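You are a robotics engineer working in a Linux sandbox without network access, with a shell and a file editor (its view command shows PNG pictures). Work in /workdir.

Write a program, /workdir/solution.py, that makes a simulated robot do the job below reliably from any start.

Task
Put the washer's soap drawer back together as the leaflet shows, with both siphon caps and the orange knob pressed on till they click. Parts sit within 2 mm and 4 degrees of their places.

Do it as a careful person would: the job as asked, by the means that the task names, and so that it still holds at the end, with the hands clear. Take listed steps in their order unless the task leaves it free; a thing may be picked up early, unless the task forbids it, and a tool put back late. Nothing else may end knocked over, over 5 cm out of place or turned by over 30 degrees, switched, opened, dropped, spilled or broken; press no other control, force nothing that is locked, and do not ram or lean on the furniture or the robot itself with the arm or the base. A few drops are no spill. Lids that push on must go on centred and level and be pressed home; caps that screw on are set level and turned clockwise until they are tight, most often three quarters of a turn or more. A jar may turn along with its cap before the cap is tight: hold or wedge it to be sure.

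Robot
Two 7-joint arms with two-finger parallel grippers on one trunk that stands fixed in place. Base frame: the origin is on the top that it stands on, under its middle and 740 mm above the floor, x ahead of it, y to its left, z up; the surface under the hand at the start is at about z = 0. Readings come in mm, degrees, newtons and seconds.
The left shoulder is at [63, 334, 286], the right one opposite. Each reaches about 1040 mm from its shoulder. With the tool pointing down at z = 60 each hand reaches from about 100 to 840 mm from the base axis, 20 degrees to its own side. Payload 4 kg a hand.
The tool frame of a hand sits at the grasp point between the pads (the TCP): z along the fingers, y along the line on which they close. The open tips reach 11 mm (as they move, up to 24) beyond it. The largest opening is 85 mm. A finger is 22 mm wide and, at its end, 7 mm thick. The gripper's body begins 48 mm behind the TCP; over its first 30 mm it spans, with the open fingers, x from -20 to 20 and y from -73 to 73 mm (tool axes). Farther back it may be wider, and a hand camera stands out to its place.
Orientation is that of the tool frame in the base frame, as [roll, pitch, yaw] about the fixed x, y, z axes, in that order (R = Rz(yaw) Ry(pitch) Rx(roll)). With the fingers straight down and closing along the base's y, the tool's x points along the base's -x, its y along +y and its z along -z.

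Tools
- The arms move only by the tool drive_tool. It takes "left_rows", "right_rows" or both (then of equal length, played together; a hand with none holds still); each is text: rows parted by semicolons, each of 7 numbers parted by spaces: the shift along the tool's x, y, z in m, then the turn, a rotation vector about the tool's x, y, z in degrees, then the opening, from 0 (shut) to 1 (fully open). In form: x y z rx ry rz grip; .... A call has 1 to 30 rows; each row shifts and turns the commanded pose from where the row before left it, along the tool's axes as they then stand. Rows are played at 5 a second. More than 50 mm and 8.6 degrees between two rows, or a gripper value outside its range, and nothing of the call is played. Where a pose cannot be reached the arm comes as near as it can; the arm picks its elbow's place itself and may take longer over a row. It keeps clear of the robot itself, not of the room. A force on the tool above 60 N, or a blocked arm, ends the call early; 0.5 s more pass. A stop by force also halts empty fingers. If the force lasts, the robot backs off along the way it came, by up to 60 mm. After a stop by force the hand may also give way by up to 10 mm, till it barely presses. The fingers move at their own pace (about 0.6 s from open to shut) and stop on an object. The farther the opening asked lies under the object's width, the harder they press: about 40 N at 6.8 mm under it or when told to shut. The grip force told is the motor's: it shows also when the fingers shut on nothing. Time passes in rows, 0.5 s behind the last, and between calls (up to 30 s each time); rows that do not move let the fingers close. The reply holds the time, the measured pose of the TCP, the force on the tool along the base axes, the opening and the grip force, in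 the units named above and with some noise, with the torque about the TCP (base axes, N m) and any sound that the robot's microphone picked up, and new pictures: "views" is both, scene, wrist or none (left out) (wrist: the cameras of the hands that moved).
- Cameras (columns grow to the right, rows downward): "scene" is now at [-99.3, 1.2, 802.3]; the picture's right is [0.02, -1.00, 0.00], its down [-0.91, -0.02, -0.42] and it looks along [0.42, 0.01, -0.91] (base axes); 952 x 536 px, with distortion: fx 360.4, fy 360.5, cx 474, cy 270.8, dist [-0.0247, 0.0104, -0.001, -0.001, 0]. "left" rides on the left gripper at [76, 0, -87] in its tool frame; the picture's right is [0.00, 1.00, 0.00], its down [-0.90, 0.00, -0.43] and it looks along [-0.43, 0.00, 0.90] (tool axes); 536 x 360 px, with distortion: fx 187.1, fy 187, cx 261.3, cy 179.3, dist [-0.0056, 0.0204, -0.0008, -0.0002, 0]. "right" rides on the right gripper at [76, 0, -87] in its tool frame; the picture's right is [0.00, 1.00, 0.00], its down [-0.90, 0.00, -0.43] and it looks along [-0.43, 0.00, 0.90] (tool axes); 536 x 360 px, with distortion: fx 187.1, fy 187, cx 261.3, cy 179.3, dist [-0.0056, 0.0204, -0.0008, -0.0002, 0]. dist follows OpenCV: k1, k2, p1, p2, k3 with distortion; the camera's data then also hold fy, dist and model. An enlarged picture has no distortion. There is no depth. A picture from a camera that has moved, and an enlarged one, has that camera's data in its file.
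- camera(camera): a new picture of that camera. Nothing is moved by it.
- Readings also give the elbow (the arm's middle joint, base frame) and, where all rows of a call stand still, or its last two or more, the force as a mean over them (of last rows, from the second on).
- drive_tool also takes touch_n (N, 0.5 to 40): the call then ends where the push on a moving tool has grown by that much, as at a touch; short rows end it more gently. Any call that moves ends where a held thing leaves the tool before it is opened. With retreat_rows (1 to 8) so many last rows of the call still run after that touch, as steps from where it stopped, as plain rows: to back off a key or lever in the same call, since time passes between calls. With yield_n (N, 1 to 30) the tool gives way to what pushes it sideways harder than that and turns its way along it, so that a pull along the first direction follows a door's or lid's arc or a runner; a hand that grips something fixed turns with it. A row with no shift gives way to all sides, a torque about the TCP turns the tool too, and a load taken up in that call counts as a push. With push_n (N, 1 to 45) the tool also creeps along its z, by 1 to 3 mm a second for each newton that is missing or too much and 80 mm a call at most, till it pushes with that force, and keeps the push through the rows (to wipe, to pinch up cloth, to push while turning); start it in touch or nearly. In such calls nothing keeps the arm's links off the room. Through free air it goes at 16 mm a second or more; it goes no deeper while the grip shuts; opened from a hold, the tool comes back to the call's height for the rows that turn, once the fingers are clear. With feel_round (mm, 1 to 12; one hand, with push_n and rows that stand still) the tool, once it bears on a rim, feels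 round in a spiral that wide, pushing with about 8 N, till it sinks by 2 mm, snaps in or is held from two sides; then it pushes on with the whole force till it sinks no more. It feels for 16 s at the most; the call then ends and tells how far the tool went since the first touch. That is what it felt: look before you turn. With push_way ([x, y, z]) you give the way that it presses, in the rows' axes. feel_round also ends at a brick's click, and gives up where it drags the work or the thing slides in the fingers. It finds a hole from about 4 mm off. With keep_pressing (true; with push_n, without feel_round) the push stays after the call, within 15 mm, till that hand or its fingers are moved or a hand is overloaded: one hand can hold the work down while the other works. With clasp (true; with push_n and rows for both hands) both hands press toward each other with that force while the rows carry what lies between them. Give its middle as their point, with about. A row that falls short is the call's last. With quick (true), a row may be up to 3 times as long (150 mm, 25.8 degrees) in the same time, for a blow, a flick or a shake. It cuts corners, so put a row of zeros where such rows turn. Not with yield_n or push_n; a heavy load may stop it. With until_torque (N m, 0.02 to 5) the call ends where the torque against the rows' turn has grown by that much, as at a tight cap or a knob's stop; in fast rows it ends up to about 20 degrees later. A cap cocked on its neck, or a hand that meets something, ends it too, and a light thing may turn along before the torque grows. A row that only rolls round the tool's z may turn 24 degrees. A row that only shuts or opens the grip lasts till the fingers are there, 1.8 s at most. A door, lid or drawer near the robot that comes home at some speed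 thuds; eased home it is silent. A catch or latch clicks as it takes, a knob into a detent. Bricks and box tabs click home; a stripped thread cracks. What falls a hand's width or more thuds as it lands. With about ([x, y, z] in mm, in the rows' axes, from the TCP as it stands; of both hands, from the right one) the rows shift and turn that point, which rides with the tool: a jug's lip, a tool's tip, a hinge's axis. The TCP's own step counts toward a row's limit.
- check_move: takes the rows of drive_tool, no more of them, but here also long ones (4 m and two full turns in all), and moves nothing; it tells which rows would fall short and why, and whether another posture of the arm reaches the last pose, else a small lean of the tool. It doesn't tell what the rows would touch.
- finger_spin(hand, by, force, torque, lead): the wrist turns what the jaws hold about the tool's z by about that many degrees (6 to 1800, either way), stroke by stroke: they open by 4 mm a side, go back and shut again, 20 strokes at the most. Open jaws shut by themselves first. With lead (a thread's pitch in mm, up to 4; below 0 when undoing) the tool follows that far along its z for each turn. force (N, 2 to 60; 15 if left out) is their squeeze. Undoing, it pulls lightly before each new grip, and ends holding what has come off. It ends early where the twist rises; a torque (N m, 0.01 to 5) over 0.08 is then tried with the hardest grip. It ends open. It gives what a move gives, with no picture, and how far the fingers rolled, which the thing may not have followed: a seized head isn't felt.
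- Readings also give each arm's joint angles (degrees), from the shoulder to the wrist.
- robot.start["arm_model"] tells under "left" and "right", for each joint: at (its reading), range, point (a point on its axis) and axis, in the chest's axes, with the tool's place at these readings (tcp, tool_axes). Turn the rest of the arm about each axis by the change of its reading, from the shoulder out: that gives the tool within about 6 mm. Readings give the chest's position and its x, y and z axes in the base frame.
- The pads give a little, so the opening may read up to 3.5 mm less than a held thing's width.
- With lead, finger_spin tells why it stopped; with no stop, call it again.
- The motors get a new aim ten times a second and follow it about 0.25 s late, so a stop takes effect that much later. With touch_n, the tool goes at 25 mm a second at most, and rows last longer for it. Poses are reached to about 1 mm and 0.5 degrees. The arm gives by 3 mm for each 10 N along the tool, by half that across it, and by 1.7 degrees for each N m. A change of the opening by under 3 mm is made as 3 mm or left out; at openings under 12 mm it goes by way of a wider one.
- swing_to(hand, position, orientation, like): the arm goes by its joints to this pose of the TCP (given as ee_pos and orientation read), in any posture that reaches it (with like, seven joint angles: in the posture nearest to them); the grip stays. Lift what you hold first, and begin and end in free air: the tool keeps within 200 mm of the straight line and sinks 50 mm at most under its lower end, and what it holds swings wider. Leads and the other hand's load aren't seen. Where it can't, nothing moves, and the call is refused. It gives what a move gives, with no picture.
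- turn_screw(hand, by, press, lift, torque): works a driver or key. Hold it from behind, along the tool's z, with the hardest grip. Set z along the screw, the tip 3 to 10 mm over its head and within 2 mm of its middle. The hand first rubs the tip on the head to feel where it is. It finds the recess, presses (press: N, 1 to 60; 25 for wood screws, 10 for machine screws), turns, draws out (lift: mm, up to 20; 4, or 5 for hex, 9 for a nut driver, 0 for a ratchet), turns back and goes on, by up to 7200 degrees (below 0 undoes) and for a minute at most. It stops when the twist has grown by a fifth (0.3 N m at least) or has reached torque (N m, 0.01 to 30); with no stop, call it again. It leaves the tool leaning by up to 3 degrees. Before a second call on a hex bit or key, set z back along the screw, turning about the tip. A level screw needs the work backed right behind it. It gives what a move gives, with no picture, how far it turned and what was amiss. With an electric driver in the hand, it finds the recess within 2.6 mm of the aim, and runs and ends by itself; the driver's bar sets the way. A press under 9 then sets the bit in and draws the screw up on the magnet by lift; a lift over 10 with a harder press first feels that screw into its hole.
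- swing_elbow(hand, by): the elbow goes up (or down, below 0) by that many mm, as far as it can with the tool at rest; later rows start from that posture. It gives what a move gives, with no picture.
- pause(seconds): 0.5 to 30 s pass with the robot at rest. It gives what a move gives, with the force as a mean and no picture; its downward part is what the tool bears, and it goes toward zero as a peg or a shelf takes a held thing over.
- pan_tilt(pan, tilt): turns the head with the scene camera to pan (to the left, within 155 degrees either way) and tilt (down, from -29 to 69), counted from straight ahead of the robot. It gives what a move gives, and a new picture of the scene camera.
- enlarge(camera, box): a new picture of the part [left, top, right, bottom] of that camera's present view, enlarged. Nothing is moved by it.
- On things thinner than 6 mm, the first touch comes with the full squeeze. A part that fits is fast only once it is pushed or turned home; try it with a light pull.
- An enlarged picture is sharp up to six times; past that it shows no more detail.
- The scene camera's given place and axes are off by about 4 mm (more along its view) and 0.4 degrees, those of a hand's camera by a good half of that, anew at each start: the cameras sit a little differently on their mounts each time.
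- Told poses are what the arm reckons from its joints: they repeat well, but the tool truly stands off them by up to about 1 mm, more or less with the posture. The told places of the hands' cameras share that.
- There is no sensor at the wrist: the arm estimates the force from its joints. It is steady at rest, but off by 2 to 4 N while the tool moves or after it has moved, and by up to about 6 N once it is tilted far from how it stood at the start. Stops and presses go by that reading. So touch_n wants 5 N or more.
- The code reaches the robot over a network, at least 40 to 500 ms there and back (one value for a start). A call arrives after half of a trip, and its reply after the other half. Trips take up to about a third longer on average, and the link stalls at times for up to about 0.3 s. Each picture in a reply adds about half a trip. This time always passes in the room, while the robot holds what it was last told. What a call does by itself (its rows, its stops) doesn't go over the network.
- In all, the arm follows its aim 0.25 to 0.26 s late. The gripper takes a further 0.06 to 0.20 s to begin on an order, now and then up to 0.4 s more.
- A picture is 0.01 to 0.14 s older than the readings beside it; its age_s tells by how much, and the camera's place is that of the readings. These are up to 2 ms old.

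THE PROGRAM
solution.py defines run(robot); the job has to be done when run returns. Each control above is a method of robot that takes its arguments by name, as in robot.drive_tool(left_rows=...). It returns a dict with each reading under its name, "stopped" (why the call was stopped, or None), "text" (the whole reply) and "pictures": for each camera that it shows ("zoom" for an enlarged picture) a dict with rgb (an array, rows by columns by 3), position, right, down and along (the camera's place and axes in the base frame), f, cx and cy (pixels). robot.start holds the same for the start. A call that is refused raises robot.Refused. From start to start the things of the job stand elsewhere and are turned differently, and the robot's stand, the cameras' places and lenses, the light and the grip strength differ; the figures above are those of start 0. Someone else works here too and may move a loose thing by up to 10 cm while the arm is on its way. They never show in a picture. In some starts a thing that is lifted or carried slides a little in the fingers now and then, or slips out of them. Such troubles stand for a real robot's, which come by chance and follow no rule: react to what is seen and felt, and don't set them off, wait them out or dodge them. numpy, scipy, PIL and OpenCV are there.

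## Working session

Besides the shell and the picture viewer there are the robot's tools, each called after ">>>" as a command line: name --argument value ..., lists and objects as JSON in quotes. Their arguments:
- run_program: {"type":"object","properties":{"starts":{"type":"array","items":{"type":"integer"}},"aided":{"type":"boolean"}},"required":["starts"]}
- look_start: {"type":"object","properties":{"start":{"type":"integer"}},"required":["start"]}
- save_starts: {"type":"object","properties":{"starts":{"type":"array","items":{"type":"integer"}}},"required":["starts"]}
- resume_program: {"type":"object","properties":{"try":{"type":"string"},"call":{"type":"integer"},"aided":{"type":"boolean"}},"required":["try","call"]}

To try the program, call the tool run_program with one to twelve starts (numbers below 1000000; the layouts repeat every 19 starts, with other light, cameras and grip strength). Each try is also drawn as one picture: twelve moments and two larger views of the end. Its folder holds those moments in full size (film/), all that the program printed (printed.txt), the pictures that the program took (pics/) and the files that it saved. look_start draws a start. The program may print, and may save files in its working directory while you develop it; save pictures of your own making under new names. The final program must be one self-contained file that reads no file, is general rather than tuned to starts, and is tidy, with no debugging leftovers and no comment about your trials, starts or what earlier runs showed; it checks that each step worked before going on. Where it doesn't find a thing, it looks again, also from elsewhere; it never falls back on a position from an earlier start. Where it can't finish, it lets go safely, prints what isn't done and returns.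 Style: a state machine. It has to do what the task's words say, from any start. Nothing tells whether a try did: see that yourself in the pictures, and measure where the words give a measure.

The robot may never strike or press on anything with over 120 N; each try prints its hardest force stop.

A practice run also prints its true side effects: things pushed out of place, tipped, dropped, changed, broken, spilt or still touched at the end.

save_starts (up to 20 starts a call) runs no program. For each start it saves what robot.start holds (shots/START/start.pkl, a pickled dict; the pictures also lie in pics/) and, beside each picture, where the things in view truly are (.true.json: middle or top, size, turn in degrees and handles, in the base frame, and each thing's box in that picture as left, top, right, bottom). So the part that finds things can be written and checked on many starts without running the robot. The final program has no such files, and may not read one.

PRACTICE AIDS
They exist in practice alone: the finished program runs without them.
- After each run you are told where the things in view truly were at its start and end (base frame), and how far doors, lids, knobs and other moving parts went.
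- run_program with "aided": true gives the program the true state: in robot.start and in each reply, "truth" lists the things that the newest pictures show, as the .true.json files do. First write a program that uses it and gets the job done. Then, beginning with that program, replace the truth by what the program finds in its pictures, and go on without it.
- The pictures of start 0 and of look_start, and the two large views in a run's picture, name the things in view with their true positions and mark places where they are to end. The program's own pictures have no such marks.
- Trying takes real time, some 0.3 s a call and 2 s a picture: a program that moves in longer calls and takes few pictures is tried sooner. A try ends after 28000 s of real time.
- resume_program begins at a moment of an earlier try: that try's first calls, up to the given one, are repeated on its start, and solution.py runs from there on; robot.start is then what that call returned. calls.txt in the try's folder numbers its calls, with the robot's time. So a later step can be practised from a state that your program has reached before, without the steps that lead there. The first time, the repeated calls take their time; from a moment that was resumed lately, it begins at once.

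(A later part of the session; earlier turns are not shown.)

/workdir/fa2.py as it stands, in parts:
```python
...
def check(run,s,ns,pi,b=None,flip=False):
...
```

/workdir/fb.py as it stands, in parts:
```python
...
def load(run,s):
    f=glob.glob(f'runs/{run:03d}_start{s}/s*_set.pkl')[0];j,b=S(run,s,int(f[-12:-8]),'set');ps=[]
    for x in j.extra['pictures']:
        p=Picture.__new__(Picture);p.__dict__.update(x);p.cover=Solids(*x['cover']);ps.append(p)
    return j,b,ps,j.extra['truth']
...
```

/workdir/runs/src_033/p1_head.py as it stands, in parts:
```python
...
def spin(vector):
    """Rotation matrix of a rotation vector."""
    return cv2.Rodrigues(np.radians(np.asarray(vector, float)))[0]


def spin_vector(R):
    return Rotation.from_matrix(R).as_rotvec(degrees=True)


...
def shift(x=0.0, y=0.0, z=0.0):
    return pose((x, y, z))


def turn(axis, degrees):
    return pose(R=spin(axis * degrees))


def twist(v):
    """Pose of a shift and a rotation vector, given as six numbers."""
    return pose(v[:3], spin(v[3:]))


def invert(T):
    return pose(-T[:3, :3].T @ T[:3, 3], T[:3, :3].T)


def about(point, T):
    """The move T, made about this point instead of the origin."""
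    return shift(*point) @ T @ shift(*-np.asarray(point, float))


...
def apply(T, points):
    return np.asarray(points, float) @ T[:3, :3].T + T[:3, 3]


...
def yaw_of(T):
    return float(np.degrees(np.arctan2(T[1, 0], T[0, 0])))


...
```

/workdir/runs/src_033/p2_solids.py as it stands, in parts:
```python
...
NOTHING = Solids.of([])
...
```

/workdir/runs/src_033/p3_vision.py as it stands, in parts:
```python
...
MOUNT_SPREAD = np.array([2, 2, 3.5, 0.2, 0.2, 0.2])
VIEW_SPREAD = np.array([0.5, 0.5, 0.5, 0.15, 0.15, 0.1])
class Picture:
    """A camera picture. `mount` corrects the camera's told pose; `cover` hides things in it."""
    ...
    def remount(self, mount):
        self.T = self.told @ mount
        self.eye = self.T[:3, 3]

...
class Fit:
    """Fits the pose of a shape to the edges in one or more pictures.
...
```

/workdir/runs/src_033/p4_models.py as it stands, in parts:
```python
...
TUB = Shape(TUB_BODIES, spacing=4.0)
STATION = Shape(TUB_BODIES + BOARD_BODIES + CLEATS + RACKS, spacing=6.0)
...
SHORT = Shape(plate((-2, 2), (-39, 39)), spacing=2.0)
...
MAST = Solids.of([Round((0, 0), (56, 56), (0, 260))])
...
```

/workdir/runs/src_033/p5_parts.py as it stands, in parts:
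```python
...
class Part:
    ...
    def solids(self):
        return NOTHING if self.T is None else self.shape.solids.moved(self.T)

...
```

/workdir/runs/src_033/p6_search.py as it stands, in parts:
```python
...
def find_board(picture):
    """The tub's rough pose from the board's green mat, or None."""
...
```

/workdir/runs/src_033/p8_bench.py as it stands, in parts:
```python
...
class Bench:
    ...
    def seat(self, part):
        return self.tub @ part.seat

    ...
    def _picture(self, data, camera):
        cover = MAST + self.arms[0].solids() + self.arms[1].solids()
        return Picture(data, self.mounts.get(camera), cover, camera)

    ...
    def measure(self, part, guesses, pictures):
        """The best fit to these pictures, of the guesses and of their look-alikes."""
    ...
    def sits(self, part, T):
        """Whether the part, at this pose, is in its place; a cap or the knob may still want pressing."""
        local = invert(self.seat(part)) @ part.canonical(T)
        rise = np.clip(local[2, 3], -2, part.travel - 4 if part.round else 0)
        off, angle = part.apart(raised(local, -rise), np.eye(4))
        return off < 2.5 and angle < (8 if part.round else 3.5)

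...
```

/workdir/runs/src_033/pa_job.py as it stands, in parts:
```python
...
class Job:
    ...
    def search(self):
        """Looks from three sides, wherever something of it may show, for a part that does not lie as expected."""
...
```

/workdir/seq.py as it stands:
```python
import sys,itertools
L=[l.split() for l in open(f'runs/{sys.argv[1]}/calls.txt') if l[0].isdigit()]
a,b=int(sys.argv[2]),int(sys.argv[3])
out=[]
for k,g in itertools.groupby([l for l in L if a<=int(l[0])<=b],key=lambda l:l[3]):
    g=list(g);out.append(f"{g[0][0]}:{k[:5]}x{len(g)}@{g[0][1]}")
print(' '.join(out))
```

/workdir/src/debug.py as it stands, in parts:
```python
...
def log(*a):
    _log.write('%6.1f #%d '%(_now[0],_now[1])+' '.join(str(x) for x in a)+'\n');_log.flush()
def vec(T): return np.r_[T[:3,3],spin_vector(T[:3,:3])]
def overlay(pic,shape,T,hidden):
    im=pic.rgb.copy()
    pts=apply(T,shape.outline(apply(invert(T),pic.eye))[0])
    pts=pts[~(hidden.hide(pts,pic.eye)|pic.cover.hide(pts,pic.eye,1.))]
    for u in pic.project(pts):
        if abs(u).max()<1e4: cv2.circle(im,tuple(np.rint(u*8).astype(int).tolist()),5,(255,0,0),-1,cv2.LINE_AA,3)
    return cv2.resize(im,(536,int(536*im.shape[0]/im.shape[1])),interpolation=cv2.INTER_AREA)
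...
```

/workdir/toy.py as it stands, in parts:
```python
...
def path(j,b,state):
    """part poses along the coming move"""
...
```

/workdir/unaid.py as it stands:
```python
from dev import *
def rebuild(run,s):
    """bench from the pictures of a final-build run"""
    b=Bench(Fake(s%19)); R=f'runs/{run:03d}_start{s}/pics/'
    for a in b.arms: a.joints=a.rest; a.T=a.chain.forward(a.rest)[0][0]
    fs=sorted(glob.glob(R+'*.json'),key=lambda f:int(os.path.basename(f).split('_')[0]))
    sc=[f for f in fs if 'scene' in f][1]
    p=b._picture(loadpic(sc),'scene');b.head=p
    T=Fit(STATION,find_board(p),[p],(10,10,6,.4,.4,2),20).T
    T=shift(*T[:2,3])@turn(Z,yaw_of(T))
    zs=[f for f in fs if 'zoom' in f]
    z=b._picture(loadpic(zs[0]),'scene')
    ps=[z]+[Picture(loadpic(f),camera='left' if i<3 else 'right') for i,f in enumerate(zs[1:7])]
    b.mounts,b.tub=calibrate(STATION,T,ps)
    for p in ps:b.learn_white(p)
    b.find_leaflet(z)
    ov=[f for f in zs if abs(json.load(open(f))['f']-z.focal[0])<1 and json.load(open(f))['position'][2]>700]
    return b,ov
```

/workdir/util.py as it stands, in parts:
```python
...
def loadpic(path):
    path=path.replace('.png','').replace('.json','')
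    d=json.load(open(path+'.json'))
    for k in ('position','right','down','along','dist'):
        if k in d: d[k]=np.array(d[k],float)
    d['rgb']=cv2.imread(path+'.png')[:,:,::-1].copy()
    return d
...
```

```bash
cd /workdir && cat > fa4.py <<'EOF'
from fa2 import *
b,ov=rebuild(33,1000);R='runs/033_start1000/pics/'
for i,p in enumerate(b.parts):
    p.placed=i<5; p.T=b.seat(p) if i<5 else None
part=b.parts[5];part.tumbled=True
def which(n):
    d=Picture(loadpic(R+f'{n:03d}_zoom.json'))
    if d.eye[2]>700: return b._picture(loadpic(R+f'{n:03d}_zoom.json'),'scene')
    out=[]
    for a in b.arms:
        p=Picture(loadpic(R+f'{n:03d}_zoom.json'),b.mounts[a.name],MAST,a.name)
        f=Fit(TUB,b.tub,[p],(1.5,1.5,1.5,.4,.4,.4),4,sum((q.solids() for q in b.parts),NOTHING))
        out.append((np.linalg.norm(f.change[:3]),a.name,f.support,f.change[:6],p))
    for o in out: print(n,o[1],'%.2f'%o[2],o[3])
    return min(out,key=lambda o:o[0])[-1]
for ns in ((554,557,562,566),(567,570,572,574),(633,637,642,646)):
    ps=[which(n) for n in ns]
    f=b.measure(part,[b.seat(part)],ps)
    print(ns,'sup %.2f ev %.0f need %.0f'%(f.support,f.evidence,.2*SHORT.spacing*len(SHORT.points)),vec(invert(b.seat(part))@f.T),b.sits(part,f.T))
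check(33,1000,range(229,235),1,b)
check(33,1000,range(256,262),1,b)
EOF
python3 fa4.py; cat runs/033_start1003/printed.txt; python3 seq.py 033_start1003 300 600
```

```text
557 left 0.78 [ 3.   -0.52 -1.36  0.03 -0.21  0.11]
557 right 0.71 [-0.83 -1.81 -0.92 -0.17 -0.13  0.09]
562 left 0.46 [ 1.12  2.08  0.12 -0.04  0.21  0.12]
562 right 0.40 [-1.03 -0.64 -1.32 -0.28  0.08 -0.04]
566 left 0.78 [ 2.77 -2.13 -0.47 -0.53 -0.11  0.06]
566 right 0.79 [-0.21  0.64  0.12 -0.55  0.11  0.03]
(554, 557, 562, 566) sup 0.85 ev 369 need 104 [-0.24  0.76  1.78 -0.08  0.35  0.11] True
570 left 0.83 [ 3.   -1.32 -1.06  0.12 -0.23  0.07]
570 right 0.82 [-1.07 -0.72 -1.06 -0.02 -0.13  0.07]
572 left 0.75 [ 0.86 -3.24 -0.75 -0.27 -0.11 -0.01]
572 right 0.77 [ 1.51  0.02  1.7  -0.13 -0.03  0.05]
574 left 0.71 [ 2.29 -2.49 -1.27 -0.46 -0.12  0.11]
574 right 0.75 [-0.73  0.34 -0.32 -0.41  0.09  0.11]
(567, 570, 572, 574) sup 0.95 ev 447 need 104 [ 0.28  1.    1.66 -0.   -0.08  0.15] True
633 left 0.89 [ 1.8  -3.73 -2.06  0.03 -0.09 -0.1 ]
633 right 0.90 [ 2.1   0.72  0.12  0.1  -0.02 -0.07]
637 left 0.81 [ 1.72  0.07 -1.5  -0.14 -0.08  0.03]
637 right 0.74 [-1.   -2.53 -0.   -0.32 -0.05 -0.03]
642 left 0.59 [-0.19 -1.24  0.62  0.03  0.03 -0.02]
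642 right 0.48 [ 1.35 -1.17 -2.68  0.18 -0.   -0.01]
646 left 0.80 [ 2.7  -2.27 -0.7  -0.56 -0.13  0.09]
646 right 0.80 [-0.27  0.52 -0.06 -0.57  0.09  0.08]
(633, 637, 642, 646) sup 0.91 ev 406 need 104 [ 0.8   0.81  1.23  0.05  0.37 -0.1 ] True
  left anchor 0.53 n 760 [ 0.2  -1.15 -1.57 -0.21 -0.33 -0.11]
  right anchor 0.84 n 894 [ 0.76 -0.33 -0.37 -0.01  0.13 -0.  ]
  scene anchor 0.79 n 881 [-0.17  0.55  0.89 -0.09 -0.45 -0.03]
  => ['left', 'right', 'scene'] sup 0.67 n 664 [-0.28 -0.2   0.62 -0.26  0.21  0.4 ] True
  left anchor 0.87 n 1171 [ 2.84 -2.13 -2.18  0.09 -0.1  -0.1 ]
  right anchor 0.90 n 972 [ 0.44  0.18  0.44  0.08 -0.01  0.03]
  scene anchor 0.78 n 957 [ 0.78  0.75  0.39 -0.13 -0.34 -0.01]
  => ['left', 'right', 'scene'] sup 0.76 n 669 [-0.31 -0.27  0.59 -0.24  0.17 -0.25] True
short divider: it does not sit in its place
The soap drawer is together.
300:enlarx1@478.1 301:swingx4@480.7 305:enlarx1@488.0 306:drivex1@490.2 307:swingx6@492.4 313:enlarx1@504.0 314:drivex1@506.4 315:enlarx1@506.5 316:drivex5@507.3 321:swingx1@519.0 322:drivex1@520.8 323:swingx1@523.5 324:drivex1@524.2 325:enlarx6@524.3 331:drivex6@527.0 337:enlarx6@531.1 343:drivex6@532.7 349:enlarx6@547.4 355:swingx2@551.0 357:enlarx2@554.3 359:swingx1@560.9 360:enlarx1@560.9 361:swingx3@563.8 364:enlarx1@568.9 365:drivex1@571.4 366:swingx1@575.0 367:enlarx1@575.0 368:drivex1@577.5 369:enlarx1@577.5 370:drivex4@581.0 374:swingx1@590.5 375:drivex1@592.2 376:swingx1@598.1 377:drivex1@598.8 378:enlarx6@598.9 384:drivex6@601.5 390:enlarx6@605.7 396:drivex10@607.3 406:enlarx6@625.2 412:drivex1@627.4 413:swingx2@632.1 415:enlarx5@635.5 420:swingx2@641.0 422:enlarx1@644.0 423:swingx1@647.2 424:enlarx1@647.3 425:swingx3@650.1 428:enlarx7@655.7 435:swingx1@667.3 436:enlarx2@667.3 438:swingx1@672.9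 439:enlarx1@673.0 440:swingx2@675.8 442:enlarx1@678.2 443:drivex1@680.1 444:swingx1@682.4 445:enlarx1@682.7 446:drivex1@685.1 447:enlarx1@685.2 448:drivex6@686.0 454:swingx1@697.4 455:drivex1@699.2 456:swingx1@703.8 457:drivex1@704.6 458:enlarx6@704.7 464:drivex3@707.3 467:enlarx6@709.0 473:drivex4@713.3 477:enlarx6@718.4 483:swingx2@723.8 485:enlarx2@727.5 487:swingx1@731.8 488:enlarx1@731.8 489:swingx2@734.5 491:enlarx1@737.3 492:drivex1@739.6 493:swingx4@742.2 497:enlarx1@751.0 498:drivex1@753.4 499:enlarx1@753.5 500:drivex6@754.3 506:swingx1@767.3 507:drivex1@769.1 508:swingx1@771.8 509:drivex1@772.6 510:enlarx3@772.6 513:drivex9@774.9 522:enlarx3@781.2 525:drivex5@788.3 530:enlarx3@796.5 533:swingx2@799.6 535:enlarx1@801.6 536:swingx2@805.9 538:enlarx1@809.5 539:swingx1@813.3 540:enlarx1@813.3
```

```bash
cd /workdir && cat > anc.py <<'EOF'
import glob,re,collections,numpy as np,sys
np.set_printoptions(precision=2,suppress=True,linewidth=200)
for f in sorted(glob.glob(f'runs/{sys.argv[1]}_start*/log.txt')):
    D=collections.defaultdict(list)
    for l in open(f):
        m=re.search(r'anchor (\w+) sup ([\d.]+) n (\d+) \[(.*?)\]',l)
        if m: D[m.group(1)].append([float(m.group(2)),int(m.group(3)),*map(float,m.group(4).split())])
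    s=f.split('/')[1]
    for k,v in D.items():
        a=np.array(v);n=np.linalg.norm(a[:,2:5],axis=1)
        s+=f' | {k[0]} supmin {a[:,0].min():.2f} drop {((a[:,0]<.4)|(a[:,1]<100)).sum()} med {np.median(n):.1f} max {n.max():.1f}'
    print(s)
EOF
python3 anc.py 034
cat > fa5.py <<'EOF'
from unaid import *
import sys
for s in map(int,sys.argv[1:]):
    b,ov=rebuild(33,s);R=f'runs/033_start{s}/pics/'
    print(s,'tub',vec(b.tub),{k:vec(v) for k,v in b.mounts.items()})
    zs=sorted(glob.glob(R+'*_zoom.json'))[:7]
    for i,f in enumerate(zs):
        cam='scene' if i==0 else 'left' if i<4 else 'right'
        p=Picture(loadpic(f),b.mounts[cam],MAST,cam)
        t=Fit(STATION,b.tub,[p],(6,6,6,.7,.7,1),12)
        print('  ',os.path.basename(f)[:3],cam,'%.2f'%t.support,t.change[:6],apply(invert(b.tub),p.eye).round(), 'age',json.load(open(f))['age_s'])
EOF
python3 fa5.py 1000 1003
```

```text
034_start1000 | l supmin 0.58 drop 0 med 2.5 max 4.6 | r supmin 0.83 drop 0 med 1.7 max 3.5 | s supmin 0.71 drop 0 med 0.6 max 1.6
034_start1003 | l supmin 0.76 drop 0 med 0.6 max 1.1 | r supmin 0.81 drop 0 med 0.8 max 1.7 | s supmin 0.73 drop 0 med 0.6 max 1.4
034_start1005 | l supmin 0.80 drop 0 med 1.0 max 2.5 | r supmin 0.72 drop 0 med 1.1 max 1.6 | s supmin 0.73 drop 0 med 0.6 max 1.3
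034_start1010 | l supmin 0.77 drop 0 med 1.1 max 2.6 | r supmin 0.82 drop 0 med 1.6 max 3.2 | s supmin 0.77 drop 0 med 0.4 max 1.0
034_start1011 | l supmin 0.79 drop 0 med 1.2 max 2.2 | r supmin 0.83 drop 0 med 0.6 max 1.0 | s supmin 0.75 drop 0 med 0.6 max 1.6
034_start1012 | l supmin 0.65 drop 0 med 1.6 max 2.8 | r supmin 0.82 drop 0 med 1.2 max 2.1 | s supmin 0.71 drop 0 med 1.0 max 1.6
034_start1013 | l supmin 0.77 drop 0 med 1.0 max 2.5 | r supmin 0.70 drop 0 med 1.1 max 2.2 | s supmin 0.73 drop 0 med 0.8 max 1.8
034_start1014 | l supmin 0.81 drop 0 med 1.4 max 2.2 | r supmin 0.82 drop 0 med 1.0 max 2.0 | s supmin 0.75 drop 0 med 0.3 max 1.3
034_start1015 | l supmin 0.83 drop 0 med 1.4 max 1.9 | r supmin 0.81 drop 0 med 0.9 max 1.8 | s supmin 0.75 drop 0 med 0.7 max 1.1
034_start1016 | l supmin 0.76 drop 0 med 0.7 max 1.5 | r supmin 0.82 drop 0 med 0.8 max 1.5 | s supmin 0.72 drop 0 med 1.1 max 2.1
034_start1017 | l supmin 0.83 drop 0 med 1.3 max 1.8 | r supmin 0.78 drop 0 med 0.5 max 1.8 | s supmin 0.77 drop 0 med 0.4 max 1.0
034_start1018 | l supmin 0.79 drop 0 med 1.4 max 2.7 | r supmin 0.82 drop 0 med 1.5 max 2.3 | s supmin 0.73 drop 0 med 1.0 max 2.2
1000 tub [329.74 -57.97  -0.17  -0.     0.    -0.16] {'left': array([ 1.84, -1.59, -0.03,  0.02,  0.1 ,  0.07]), 'right': array([-1.37, -2.57, -1.62, -0.11, -0.04, -0.02]), 'scene': array([ 2.37, -0.1 ,  1.85,  0.15,  0.42, -0.03])}
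   008 scene 0.82 [ 0.02  0.04 -0.01  0.01  0.01  0.  ] [-424.   54.  805.] age 0.028
   012 left 0.78 [-1.42 -3.93 -0.18 -0.02 -0.15 -0.1 ] [-65. -63. 293.] age 0.027
   014 left 0.82 [-0.27 -5.59  0.23 -0.04 -0.19 -0.01] [ 67. -53. 294.] age 0.014
   016 left 0.78 [ 1.3  -6.23  0.73 -0.11 -0.23  0.06] [ 83.  37. 294.] age 0.022
   020 right 0.79 [ 0.9  -0.76  0.39 -0.11  0.05  0.03] [ 80. -33. 295.] age 0.016
   023 right 0.81 [ 0.08 -0.38 -0.15  0.26  0.02 -0.03] [ 41.  94. 294.] age 0.045
   025 right 0.78 [-1.12 -0.72 -0.49  0.08 -0.06  0.02] [-53.  91. 294.] age 0.035
1003 tub [279.73  40.94  -0.07   0.01   0.01   0.06] {'left': array([ 0.66, -0.19, -1.21,  0.46, -0.04,  0.01]), 'right': array([-1.01,  1.91,  1.87, -0.39,  0.13,  0.11]), 'scene': array([-0.36,  2.27,  1.5 ,  0.06,  0.01,  0.22])}
   008 scene 0.79 [ 0.08 -0.    0.02 -0.01  0.06  0.01] [-376.  -40.  804.] age 0.05
   012 left 0.78 [-0.43 -0.03  0.24 -0.07  0.1  -0.04] [-56. -74. 294.] age 0.046
   014 left 0.77 [-0.    0.05  0.    0.18  0.06  0.07] [ 75. -55. 295.] age 0.02
   017 left 0.71 [ 0.01  0.26 -0.41  0.05  0.15 -0.05] [ 58.  74. 294.] age 0.025
   021 right 0.78 [ 0.4   0.05  0.25  0.09 -0.02  0.02] [ 87. -25. 293.] age 0.026
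   023 right 0.80 [ 0.21 -0.25 -0.15  0.1   0.06 -0.02] [ 24.  87. 292.] age 0.037
   025 right 0.88 [-0.09 -0.27 -0.14  0.05 -0.08  0.01] [-87.  23. 293.] age 0.032
```

```bash
cd /workdir && cat > fa6.py <<'EOF'
from unaid import *
import sys
for run,s,tub in ((33,1000,(330.3,-60)),(34,1000,(330.3,-60)),(33,1003,(280.3,40))):
    R=f'runs/{run:03d}_start{s}/pics/';T0=shift(*tub,0)
    zs=sorted(glob.glob(R+'*_zoom.json'))[:7];ims=[]
    print(run,s)
    for i,f in enumerate(zs):
        cam='scene' if i==0 else 'left' if i<4 else 'right'
        p=Picture(loadpic(f),None,MAST,cam)
        t=Fit(STATION,T0,[p],(6,6,6,.7,.7,1),12)
        m=invert(p.told)@T0@invert(t.T)@p.T
        print('  ',os.path.basename(f)[:3],cam,'%.2f'%t.support,'in base',t.change[:6],'as mount',vec(m),'right axis',p.T[:3,0])
        ims.append(overlay(p,[(STATION,t.T)],1))
    if (run,s)==(33,1000): cv2.imwrite('fa.png',np.vstack([np.hstack([cv2.resize(i,(536,360)) for i in ims[k:k+3]]) for k in (1,4)])[:,:,::-1])
EOF
python3 fa6.py
```

```text
33 1000
   008 scene 0.82 in base [-3.31 10.85 -0.01  0.39  0.16  0.01] as mount [ 5.59 -0.3   1.86  0.16  0.34 -0.18] right axis [-0. -1. -0.]
   012 left 0.78 in base [ 0.77 -1.58  0.57 -0.06 -0.25 -0.25] as mount [-0.04  0.9   0.93  0.04  0.34 -0.11] right axis [-0.88  0.46 -0.08]
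   014 left 0.82 in base [ 0.98 -1.26  0.26  0.02 -0.29 -0.16] as mount [-1.05  1.01  0.96 -0.05  0.32 -0.04] right axis [-0.93 -0.32  0.19]
   016 left 0.78 in base [ 0.89 -1.28  0.34  0.   -0.27 -0.08] as mount [-1.46  0.48  0.55 -0.18  0.2  -0.08] right axis [-0.57 -0.77  0.29]
   020 right 0.79 in base [-2.21 -0.09 -0.54 -0.16 -0.05 -0.15] as mount [ 0.26 -2.13 -1.48 -0.08 -0.08 -0.2 ] right axis [-0.03 -0.99 -0.16]
   023 right 0.81 in base [-1.45 -1.14 -0.6   0.29 -0.09 -0.18] as mount [-1.08 -2.45 -1.44 -0.22  0.24 -0.11] right axis [ 0.6  -0.78  0.15]
   025 right 0.78 in base [-0.55 -1.43 -0.94  0.18 -0.12 -0.12] as mount [ 0.57 -1.89 -1.44 -0.16 -0.01 -0.18] right axis [ 0.95 -0.21  0.24]
34 1000
   008 scene 0.81 in base [-3.3  10.8   0.09  0.38  0.22 -0.01] as mount [ 5.74  0.63  1.94  0.22  0.33 -0.19] right axis [-0. -1.  0.]
   012 left 0.78 in base [ 0.8  -1.56  0.56 -0.07 -0.26 -0.28] as mount [-0.14  0.87  0.9   0.04  0.37 -0.12] right axis [-0.88  0.46 -0.08]
   014 left 0.82 in base [ 0.75 -1.34  0.57 -0.   -0.24 -0.14] as mount [-1.07  0.87  1.18 -0.05  0.27 -0.05] right axis [-0.93 -0.32  0.18]
   016 left 0.78 in base [ 1.04 -1.07  0.33  0.03 -0.23 -0.09] as mount [-1.21  0.66  0.64 -0.14  0.2  -0.08] right axis [-0.57 -0.77  0.29]
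   020 right 0.79 in base [-2.45 -0.08 -0.67 -0.18 -0.04 -0.14] as mount [ 0.34 -2.2  -1.7  -0.07 -0.1  -0.2 ] right axis [-0.03 -0.99 -0.16]
   023 right 0.81 in base [-1.6  -1.47 -0.62  0.28 -0.1  -0.2 ] as mount [-1.26 -2.72 -1.62 -0.22  0.25 -0.13] right axis [ 0.6  -0.78  0.14]
   025 right 0.77 in base [-0.44 -1.6  -0.99  0.17 -0.14 -0.11] as mount [ 0.57 -2.   -1.57 -0.16 -0.03 -0.18] right axis [ 0.95 -0.22  0.24]
33 1003
   008 scene 0.79 in base [-0.08  0.49  1.9  -0.1   0.13  0.27] as mount [0.08 3.02 1.59 0.13 0.04 0.29] right axis [ 0. -1.  0.]
   012 left 0.78 in base [ 0.63  3.26 -0.05  0.36 -0.03  0.09] as mount [-0.14 -1.23 -1.25  0.34 -0.13  0.  ] right axis [-0.91  0.41 -0.08]
   014 left 0.77 in base [-1.23  3.75 -0.47  0.58  0.27  0.08] as mount [ 0.77 -0.47 -1.66  0.61 -0.12  0.16] right axis [-0.91 -0.36  0.19]
   017 left 0.70 in base [-3.34  1.55 -1.13  0.04  0.61 -0.1 ] as mount [ 1.68  0.01 -1.46  0.61 -0.01  0.08] right axis [-0.03 -0.96  0.28]
   021 right 0.78 in base [ 4.14  1.49  0.39  0.33 -0.35  0.06] as mount [-0.31  1.88  1.9  -0.4   0.17  0.23] right axis [ 0.2  -0.97 -0.16]
   023 right 0.81 in base [ 2.56  3.85  0.08  0.51 -0.03  0.14] as mount [-0.84  2.02  1.85 -0.43  0.23  0.2 ] right axis [ 0.77 -0.62  0.14]
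   025 right 0.88 in base [-1.3   4.76  0.91  0.37  0.14  0.26] as mount [-0.08  2.34  2.02 -0.45  0.05  0.14] right axis [0.94 0.14 0.31]
```

```bash
cd /workdir && nproc && cat > cb.py <<'EOF'
from dev import *
import sys,multiprocessing as mp
def calib(shape,T,pictures,stages):
    names = sorted({p.camera for p in pictures})
    spread = np.concatenate([(10, 10, 0.3, 0.03, 0.03, 2)] + [MOUNT_SPREAD * (2 if n == "scene" else 1) for n in names])
    def unpack(state):
        return {n: twist(v) for n, v in zip(names, state[6:].reshape(-1, 6))}, T @ twist(state[:6])
    def misses(state):
        mounts, placed = unpack(state)
        errors = [invert(placed) @ p.told @ mounts[p.camera] @ local for p, local in seen]
        views = [np.r_[E[:3, 3], spin_vector(E[:3, :3])] / VIEW_SPREAD for E in errors]
        return np.concatenate(views + [state / spread])
    state = np.zeros(len(spread))
    for p in pictures: p.remount(np.eye(4))
    for reach, slack in stages:
        fits = [Fit(shape, unpack(state)[1], [p], slack, reach) for p in pictures]
        seen = [(p, invert(p.T) @ fit.T) for p, fit in zip(pictures, fits) if fit.support > 0.45]
        state = least_squares(misses, state, loss="soft_l1", f_scale=2).x
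        for picture in pictures: picture.remount(unpack(state)[0][picture.camera])
    return unpack(state),min(f.support for f in fits)
A=(12,(6,6,6,.7,.7,1.));F=(3,(1.5,1.5,1.5,.3,.3,.3));W=(24,(12,12,4,.5,.5,1.));M=(9,(4,4,3,.4,.4,.5))
V={'old':(A,F),'WMF':(W,M,F),'WAF':(W,A,F)}
def one(d):
    R=d+'/pics/'
    try:
        sc=sorted(glob.glob(R+'*_scene.json'))[1];zs=sorted(glob.glob(R+'*_zoom.json'))[:7]
        p=Picture(loadpic(sc),None,MAST,'scene')
        T=Fit(STATION,find_board(p),[p],(10,10,6,.4,.4,2),20).T;T=shift(*T[:2,3])@turn(Z,yaw_of(T))
        ps=[Picture(loadpic(f),None,MAST,'scene' if i==0 else 'left' if i<4 else 'right') for i,f in enumerate(zs)]
    except Exception as e: return d,None
    out={}
    for k,v in V.items():
        (m,t),s=calib(STATION,T,ps,v);out[k]=(t[:2,3],np.r_[m['left'][:3,3],m['right'][:3,3]],s)
    return d,(T[:2,3],out)
if __name__=='__main__':
    ds=sorted(d for r in (21,30,31,33,34) for d in glob.glob(f'runs/{r:03d}_start*'))
    with mp.Pool(os.cpu_count()) as P_: res=P_.map(one,ds)
    for d,r in res:
        if r is None: continue
        T,o=r;ref=o['WMF']
        print(d[5:],'rough err %4.1f'%np.linalg.norm(T-ref[0]),' '.join('%s d%.1f m%.1f s%.2f |'%(k,np.linalg.norm(v[0]-ref[0]),np.abs(v[1]-ref[1]).max(),v[2]) for k,v in o.items()),ref[0])
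EOF
time python3 cb.py
```

```text
2
021_start200 rough err  4.4 old d0.0 m0.0 s0.72 | WMF d0.0 m0.0 s0.72 | WAF d0.0 m0.0 s0.72 | [280.44  39.62]
021_start201 rough err  4.1 old d0.0 m0.0 s0.76 | WMF d0.0 m0.0 s0.76 | WAF d0.0 m0.0 s0.76 | [330.35  40.35]
021_start202 rough err  8.0 old d0.0 m0.0 s0.78 | WMF d0.0 m0.0 s0.78 | WAF d0.0 m0.0 s0.78 | [330.49 -60.03]
021_start203 rough err  9.4 old d0.0 m0.1 s0.70 | WMF d0.0 m0.0 s0.71 | WAF d0.0 m0.0 s0.70 | [280.27  -9.85]
021_start204 rough err  5.1 old d0.0 m0.0 s0.75 | WMF d0.0 m0.0 s0.75 | WAF d0.0 m0.0 s0.75 | [329.43  39.4 ]
021_start205 rough err  5.7 old d0.0 m0.0 s0.75 | WMF d0.0 m0.0 s0.75 | WAF d0.0 m0.0 s0.74 | [278.86  40.43]
021_start206 rough err  5.9 old d0.0 m0.0 s0.74 | WMF d0.0 m0.0 s0.75 | WAF d0.0 m0.0 s0.75 | [329.92 -10.23]
021_start207 rough err 11.6 old d0.0 m0.1 s0.73 | WMF d0.0 m0.0 s0.73 | WAF d0.0 m0.0 s0.73 | [329.71  89.83]
021_start208 rough err  1.7 old d0.0 m0.1 s0.71 | WMF d0.0 m0.0 s0.71 | WAF d0.0 m0.0 s0.72 | [280.1   90.82]
021_start209 rough err  3.0 old d0.0 m0.0 s0.74 | WMF d0.0 m0.0 s0.74 | WAF d0.0 m0.0 s0.74 | [330.09  90.82]
030_start209 rough err  3.1 old d0.0 m0.0 s0.74 | WMF d0.0 m0.0 s0.75 | WAF d0.0 m0.0 s0.74 | [330.29  90.55]
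030_start417 rough err  6.4 old d0.0 m0.1 s0.77 | WMF d0.0 m0.0 s0.77 | WAF d0.0 m0.0 s0.77 | [280.25  89.7 ]
030_start418 rough err  6.1 old d0.0 m0.0 s0.75 | WMF d0.0 m0.0 s0.75 | WAF d0.0 m0.0 s0.75 | [329.91  89.96]
030_start451 rough err  7.3 old d0.0 m0.0 s0.74 | WMF d0.0 m0.0 s0.74 | WAF d0.0 m0.0 s0.74 | [330.    39.92]
030_start458 rough err  9.3 old d0.0 m0.1 s0.71 | WMF d0.0 m0.0 s0.72 | WAF d0.0 m0.1 s0.72 | [330.39  -9.81]
030_start475 rough err  1.9 old d0.0 m0.1 s0.76 | WMF d0.0 m0.0 s0.76 | WAF d0.0 m0.0 s0.76 | [330.14  90.61]
030_start488 rough err 12.1 old d0.0 m0.0 s0.72 | WMF d0.0 m0.0 s0.72 | WAF d0.0 m0.0 s0.71 | [280.31  -9.85]
030_start499 rough err  9.5 old d0.0 m0.1 s0.69 | WMF d0.0 m0.0 s0.70 | WAF d0.1 m0.7 s0.71 | [329.46  89.42]
030_start511 rough err  5.3 old d0.0 m0.0 s0.70 | WMF d0.0 m0.0 s0.70 | WAF d0.0 m0.0 s0.71 | [330.08  90.05]
030_start512 rough err  4.0 old d0.0 m0.0 s0.75 | WMF d0.0 m0.0 s0.75 | WAF d0.0 m0.0 s0.75 | [279.61  89.96]
030_start516 rough err  3.6 old d0.0 m0.0 s0.70 | WMF d0.0 m0.0 s0.71 | WAF d0.0 m0.0 s0.70 | [279.88  40.19]
030_start538 rough err  4.0 old d0.0 m0.0 s0.74 | WMF d0.0 m0.0 s0.74 | WAF d0.2 m0.9 s0.72 | [330.45  90.87]
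031_start406 rough err  2.0 old d0.0 m0.0 s0.68 | WMF d0.0 m0.0 s0.68 | WAF d0.0 m0.1 s0.68 | [331.23  39.49]
031_start411 rough err  5.9 old d0.0 m0.0 s0.66 | WMF d0.0 m0.0 s0.66 | WAF d0.0 m0.0 s0.66 | [330.55 -60.52]
031_start427 rough err 10.4 old d0.0 m0.1 s0.72 | WMF d0.0 m0.0 s0.73 | WAF d0.0 m0.1 s0.73 | [330.28  89.88]
031_start435 rough err  1.8 old d0.0 m0.0 s0.76 | WMF d0.0 m0.0 s0.75 | WAF d0.0 m0.0 s0.76 | [329.42  90.12]
031_start439 rough err  3.7 old d0.0 m0.0 s0.75 | WMF d0.0 m0.0 s0.75 | WAF d0.0 m0.1 s0.76 | [330.1  -11.44]
031_start458 rough err  9.2 old d0.0 m0.0 s0.71 | WMF d0.0 m0.0 s0.71 | WAF d0.0 m0.0 s0.71 | [330.41  -9.91]
031_start469 rough err  9.8 old d0.0 m0.0 s0.71 | WMF d0.0 m0.0 s0.71 | WAF d0.0 m0.0 s0.72 | [280.16 -10.24]
031_start472 rough err  8.1 old d0.0 m0.0 s0.67 | WMF d0.0 m0.0 s0.66 | WAF d0.0 m0.0 s0.67 | [329.99  -9.79]
031_start494 rough err  1.6 old d0.0 m0.0 s0.76 | WMF d0.0 m0.0 s0.76 | WAF d0.0 m0.0 s0.75 | [330.38  90.01]
031_start507 rough err  3.8 old d0.0 m0.2 s0.71 | WMF d0.0 m0.0 s0.71 | WAF d0.0 m0.1 s0.70 | [280.21 -10.25]
031_start518 rough err  8.6 old d0.0 m0.0 s0.77 | WMF d0.0 m0.0 s0.77 | WAF d0.0 m0.0 s0.76 | [330.22  89.95]
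031_start519 rough err  6.6 old d0.0 m0.0 s0.71 | WMF d0.0 m0.0 s0.70 | WAF d0.0 m0.1 s0.70 | [329.4   89.81]
033_start1000 rough err 12.2 old d1.1 m1.3 s0.59 | WMF d0.0 m0.0 s0.78 | WAF d0.0 m0.0 s0.78 | [330.25 -60.67]
033_start1001 rough err  2.6 old d0.0 m0.0 s0.78 | WMF d0.0 m0.0 s0.78 | WAF d0.0 m0.0 s0.78 | [279.87  -9.98]
033_start1002 rough err  1.6 old d0.0 m0.0 s0.77 | WMF d0.0 m0.0 s0.77 | WAF d0.0 m0.0 s0.77 | [330.04  39.94]
033_start1003 rough err  0.9 old d0.0 m0.0 s0.71 | WMF d0.0 m0.0 s0.71 | WAF d0.0 m0.0 s0.70 | [279.73  40.93]
033_start1004 rough err  9.8 old d0.0 m0.0 s0.72 | WMF d0.0 m0.0 s0.71 | WAF d0.0 m0.0 s0.71 | [330.29 -10.29]
033_start1005 rough err  4.5 old d0.0 m0.0 s0.72 | WMF d0.0 m0.0 s0.73 | WAF d0.0 m0.0 s0.74 | [330.63  89.9 ]
033_start1006 rough err  9.5 old d0.0 m0.0 s0.76 | WMF d0.0 m0.0 s0.77 | WAF d0.0 m0.0 s0.77 | [279.72  89.71]
033_start1007 rough err  5.1 old d0.0 m0.1 s0.77 | WMF d0.0 m0.0 s0.77 | WAF d0.0 m0.0 s0.77 | [329.76  89.77]
033_start1008 rough err  7.7 old d0.0 m0.1 s0.71 | WMF d0.0 m0.0 s0.71 | WAF d0.0 m0.1 s0.71 | [330.47  39.8 ]
033_start1009 rough err  5.9 old d0.0 m0.0 s0.75 | WMF d0.0 m0.0 s0.75 | WAF d0.0 m0.0 s0.75 | [330.26  -9.82]
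034_start1000 rough err 11.9 old d1.7 m1.3 s0.61 | WMF d0.0 m0.0 s0.78 | WAF d0.0 m0.0 s0.77 | [330.23 -60.56]
034_start1003 rough err  0.8 old d0.0 m0.0 s0.72 | WMF d0.0 m0.0 s0.72 | WAF d0.0 m0.0 s0.71 | [279.94  41.04]
034_start1005 rough err  4.6 old d0.0 m0.0 s0.72 | WMF d0.0 m0.0 s0.72 | WAF d0.0 m0.0 s0.72 | [330.6   89.86]
034_start1010 rough err  1.5 old d0.0 m0.0 s0.65 | WMF d0.0 m0.0 s0.65 | WAF d0.0 m0.0 s0.66 | [279.94  39.56]
034_start1011 rough err  4.7 old d0.0 m0.0 s0.77 | WMF d0.0 m0.0 s0.77 | WAF d0.0 m0.0 s0.77 | [330.3   89.99]
034_start1012 rough err  7.4 old d0.0 m0.1 s0.72 | WMF d0.0 m0.0 s0.72 | WAF d0.0 m0.0 s0.73 | [329.51  90.  ]
034_start1013 rough err  6.4 old d0.0 m0.1 s0.65 | WMF d0.0 m0.0 s0.66 | WAF d0.0 m0.1 s0.66 | [330.47  89.12]
034_start1014 rough err  4.8 old d0.0 m0.0 s0.77 | WMF d0.0 m0.0 s0.77 | WAF d0.0 m0.0 s0.77 | [330.54  39.24]
034_start1015 rough err  1.9 old d0.0 m0.0 s0.77 | WMF d0.0 m0.0 s0.78 | WAF d0.0 m0.0 s0.78 | [330.59 -10.09]
034_start1016 rough err  7.6 old d0.0 m0.0 s0.69 | WMF d0.0 m0.0 s0.70 | WAF d0.0 m0.0 s0.69 | [330.52  90.28]
034_start1017 rough err  3.1 old d0.0 m0.0 s0.74 | WMF d0.0 m0.0 s0.73 | WAF d0.0 m0.0 s0.74 | [280.33  40.46]
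034_start1018 rough err  5.6 old d0.0 m0.0 s0.73 | WMF d0.0 m0.0 s0.74 | WAF d0.0 m0.0 s0.74 | [330.71  40.25]
real	2m51.163s
user	5m33.466s
sys	0m0.751s
```

```bash
cd /workdir && cat > cb2.py <<'EOF'
from cb import *
def two(d):
    R=d+'/pics/';rnd=np.random.default_rng(int(d[-3:]))
    sc=sorted(glob.glob(R+'*_scene.json'))[1];zs=sorted(glob.glob(R+'*_zoom.json'))[:7]
    p=Picture(loadpic(sc),None,MAST,'scene')
    T=Fit(STATION,find_board(p),[p],(10,10,6,.4,.4,2),20).T;T=shift(*T[:2,3])@turn(Z,yaw_of(T))
    ps=[Picture(loadpic(f),None,MAST,'scene' if i==0 else 'left' if i<4 else 'right') for i,f in enumerate(zs)]
    (m,ref),_=calib(STATION,T,ps,V['WMF']);told=ps[0].told@m['scene'];out=[]
    for size in (16,22):
        e=spin(Z*rnd.uniform(0,360))@X*size
        E=about(told[:3,3],twist(np.r_[e*.4,np.degrees(np.cross(e*.6,Z)/800)[:2],rnd.normal()*.4]))
        ps[0].told=p.told=E@told;p.remount(np.eye(4))
        T=Fit(STATION,find_board(p),[p],(10,10,6,.4,.4,2),20).T;T=shift(*T[:2,3])@turn(Z,yaw_of(T))
        s='err %4.1f'%np.linalg.norm(T[:2,3]-ref[:2,3])
        for k in ('old','WMF'):
            (m2,t),sup=calib(STATION,T,ps,V[k])
            s+=' %s d%4.1f m%4.1f s%.2f'%(k,np.linalg.norm(t[:2,3]-ref[:2,3]),max(np.abs(m2[n][:3,3]-m[n][:3,3]).max() for n in('left','right')),sup)
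        out.append(s)
    return d[5:]+' '+' | '.join(out)
if __name__=='__main__':
    ds=sorted(d for r in (31,34) for d in glob.glob(f'runs/{r:03d}_start*'))
    with mp.Pool(2) as P_: print('\n'.join(P_.map(two,ds)))
EOF
time python3 cb2.py; ls runs/033_start1003/pics | grep zoom.json | tr '\n' ' ' | sed 's/_zoom.json//g' | cut -c450-
```

```text
031_start406 err 15.0 old d 0.1 m 0.2 s0.68 WMF d 0.1 m 0.1 s0.68 | err 23.1 old d22.4 m 7.6 s0.31 WMF d 0.1 m 0.1 s0.68
031_start411 err 15.5 old d 1.0 m 8.0 s0.46 WMF d 0.1 m 0.1 s0.67 | err 22.6 old d11.2 m 4.0 s0.33 WMF d 0.0 m 0.0 s0.66
031_start427 err 17.8 old d 4.6 m 9.3 s0.45 WMF d 0.1 m 0.1 s0.73 | err 20.6 old d11.1 m 3.8 s0.35 WMF d 0.1 m 0.1 s0.73
031_start435 err 17.6 old d 9.0 m 6.7 s0.43 WMF d 0.1 m 0.1 s0.75 | err 20.8 old d10.4 m 2.5 s0.45 WMF d 0.1 m 0.1 s0.75
031_start439 err 16.2 old d 4.2 m 5.4 s0.49 WMF d 0.1 m 0.1 s0.74 | err 20.9 old d12.2 m 6.7 s0.44 WMF d 0.1 m 0.2 s0.75
031_start458 err 19.4 old d14.0 m 3.1 s0.46 WMF d 0.1 m 0.1 s0.70 | err 24.5 old d15.8 m 2.9 s0.30 WMF d 0.1 m 0.1 s0.71
031_start469 err 15.8 old d 0.1 m 0.2 s0.71 WMF d 0.1 m 0.1 s0.71 | err 25.4 old d25.9 m 3.5 s0.35 WMF d 0.2 m 0.1 s0.71
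031_start472 err 15.4 old d 7.2 m 5.3 s0.40 WMF d 0.1 m 0.1 s0.66 | err 20.4 old d15.5 m 4.2 s0.42 WMF d 0.1 m 0.1 s0.68
031_start494 err 17.8 old d 3.8 m 4.6 s0.54 WMF d 0.0 m 0.0 s0.76 | err 26.7 old d22.5 m 1.5 s0.45 WMF d 0.1 m 0.1 s0.75
031_start507 err 20.1 old d17.5 m 8.4 s0.32 WMF d 0.1 m 0.1 s0.71 | err 18.4 old d 3.9 m 2.8 s0.45 WMF d 0.1 m 0.3 s0.71
031_start518 err 18.0 old d11.9 m 4.0 s0.48 WMF d 0.0 m 0.1 s0.77 | err 20.4 old d 8.9 m 4.1 s0.43 WMF d 0.1 m 0.2 s0.77
031_start519 err 16.6 old d 4.2 m 3.2 s0.35 WMF d 0.1 m 0.1 s0.72 | err 21.9 old d 8.1 m 5.6 s0.35 WMF d 0.1 m 0.1 s0.71
034_start1000 err 16.3 old d 7.5 m 5.4 s0.55 WMF d 0.1 m 0.1 s0.78 | err 22.1 old d12.1 m 2.1 s0.45 WMF d 0.1 m 0.1 s0.77
034_start1003 err 14.9 old d 4.4 m 3.9 s0.47 WMF d 0.0 m 0.1 s0.72 | err 23.7 old d21.4 m 3.8 s0.41 WMF d 0.3 m 1.9 s0.34
034_start1005 err 20.2 old d17.1 m 3.6 s0.42 WMF d 0.0 m 0.1 s0.72 | err 22.0 old d10.6 m 2.4 s0.40 WMF d 0.1 m 0.1 s0.72
034_start1010 err 16.9 old d 4.5 m 4.7 s0.49 WMF d 0.1 m 0.1 s0.65 | err 21.5 old d 5.9 m 7.4 s0.45 WMF d 0.1 m 0.1 s0.65
034_start1011 err 18.7 old d 8.8 m 2.7 s0.41 WMF d 0.1 m 0.1 s0.77 | err 22.9 old d 8.5 m 8.5 s0.44 WMF d 0.1 m 0.1 s0.77
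034_start1012 err 19.1 old d17.8 m 2.7 s0.37 WMF d 0.1 m 0.1 s0.72 | err 23.9 old d23.7 m 6.4 s0.43 WMF d 0.2 m 0.1 s0.72
034_start1013 err 25.0 old d12.0 m 5.0 s0.38 WMF d 0.1 m 0.1 s0.65 | err 22.2 old d14.2 m 6.9 s0.43 WMF d 0.1 m 0.1 s0.66
034_start1014 err 18.9 old d11.7 m 3.2 s0.47 WMF d 0.1 m 0.1 s0.76 | err 30.4 old d23.8 m 6.9 s0.28 WMF d 6.5 m19.2 s0.30
034_start1015 err 14.0 old d 7.4 m 3.0 s0.50 WMF d 0.1 m 0.1 s0.78 | err 20.7 old d 7.6 m11.5 s0.43 WMF d 0.1 m 0.1 s0.78
034_start1016 err 15.3 old d 2.9 m 4.5 s0.52 WMF d 0.0 m 0.0 s0.70 | err 23.5 old d13.6 m 2.1 s0.26 WMF d 0.1 m 0.1 s0.69
034_start1017 err 15.4 old d 2.4 m 1.3 s0.57 WMF d 0.1 m 0.1 s0.74 | err 22.7 old d13.6 m 4.4 s0.25 WMF d 0.1 m 0.1 s0.73
034_start1018 err 13.5 old d 0.1 m 0.0 s0.74 WMF d 0.1 m 0.1 s0.74 | err 18.8 old d11.8 m 1.6 s0.47 WMF d 0.1 m 0.1 s0.74
55 366 367 368 369 370 371 378 379 380 381 382 383 391 392 393 394 395 396 399 400 402 407 410 412 422 423 424 425 426 427 434 435 436 437 438 439 450 451 452 453 454 455 460 461 462 463 464 467 469 473 474 475 476 477 478 479 482 483 485 488 491 493 505 506 507 508 509 510 514 515 516 517 518 519 524 525 526 527 528 529 532 533 535 538 545 547 558 559 560 570 571 573 579 580 581 584 587 589 
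real	1m59.555s
user	3m54.407s
sys	0m0.478s
```

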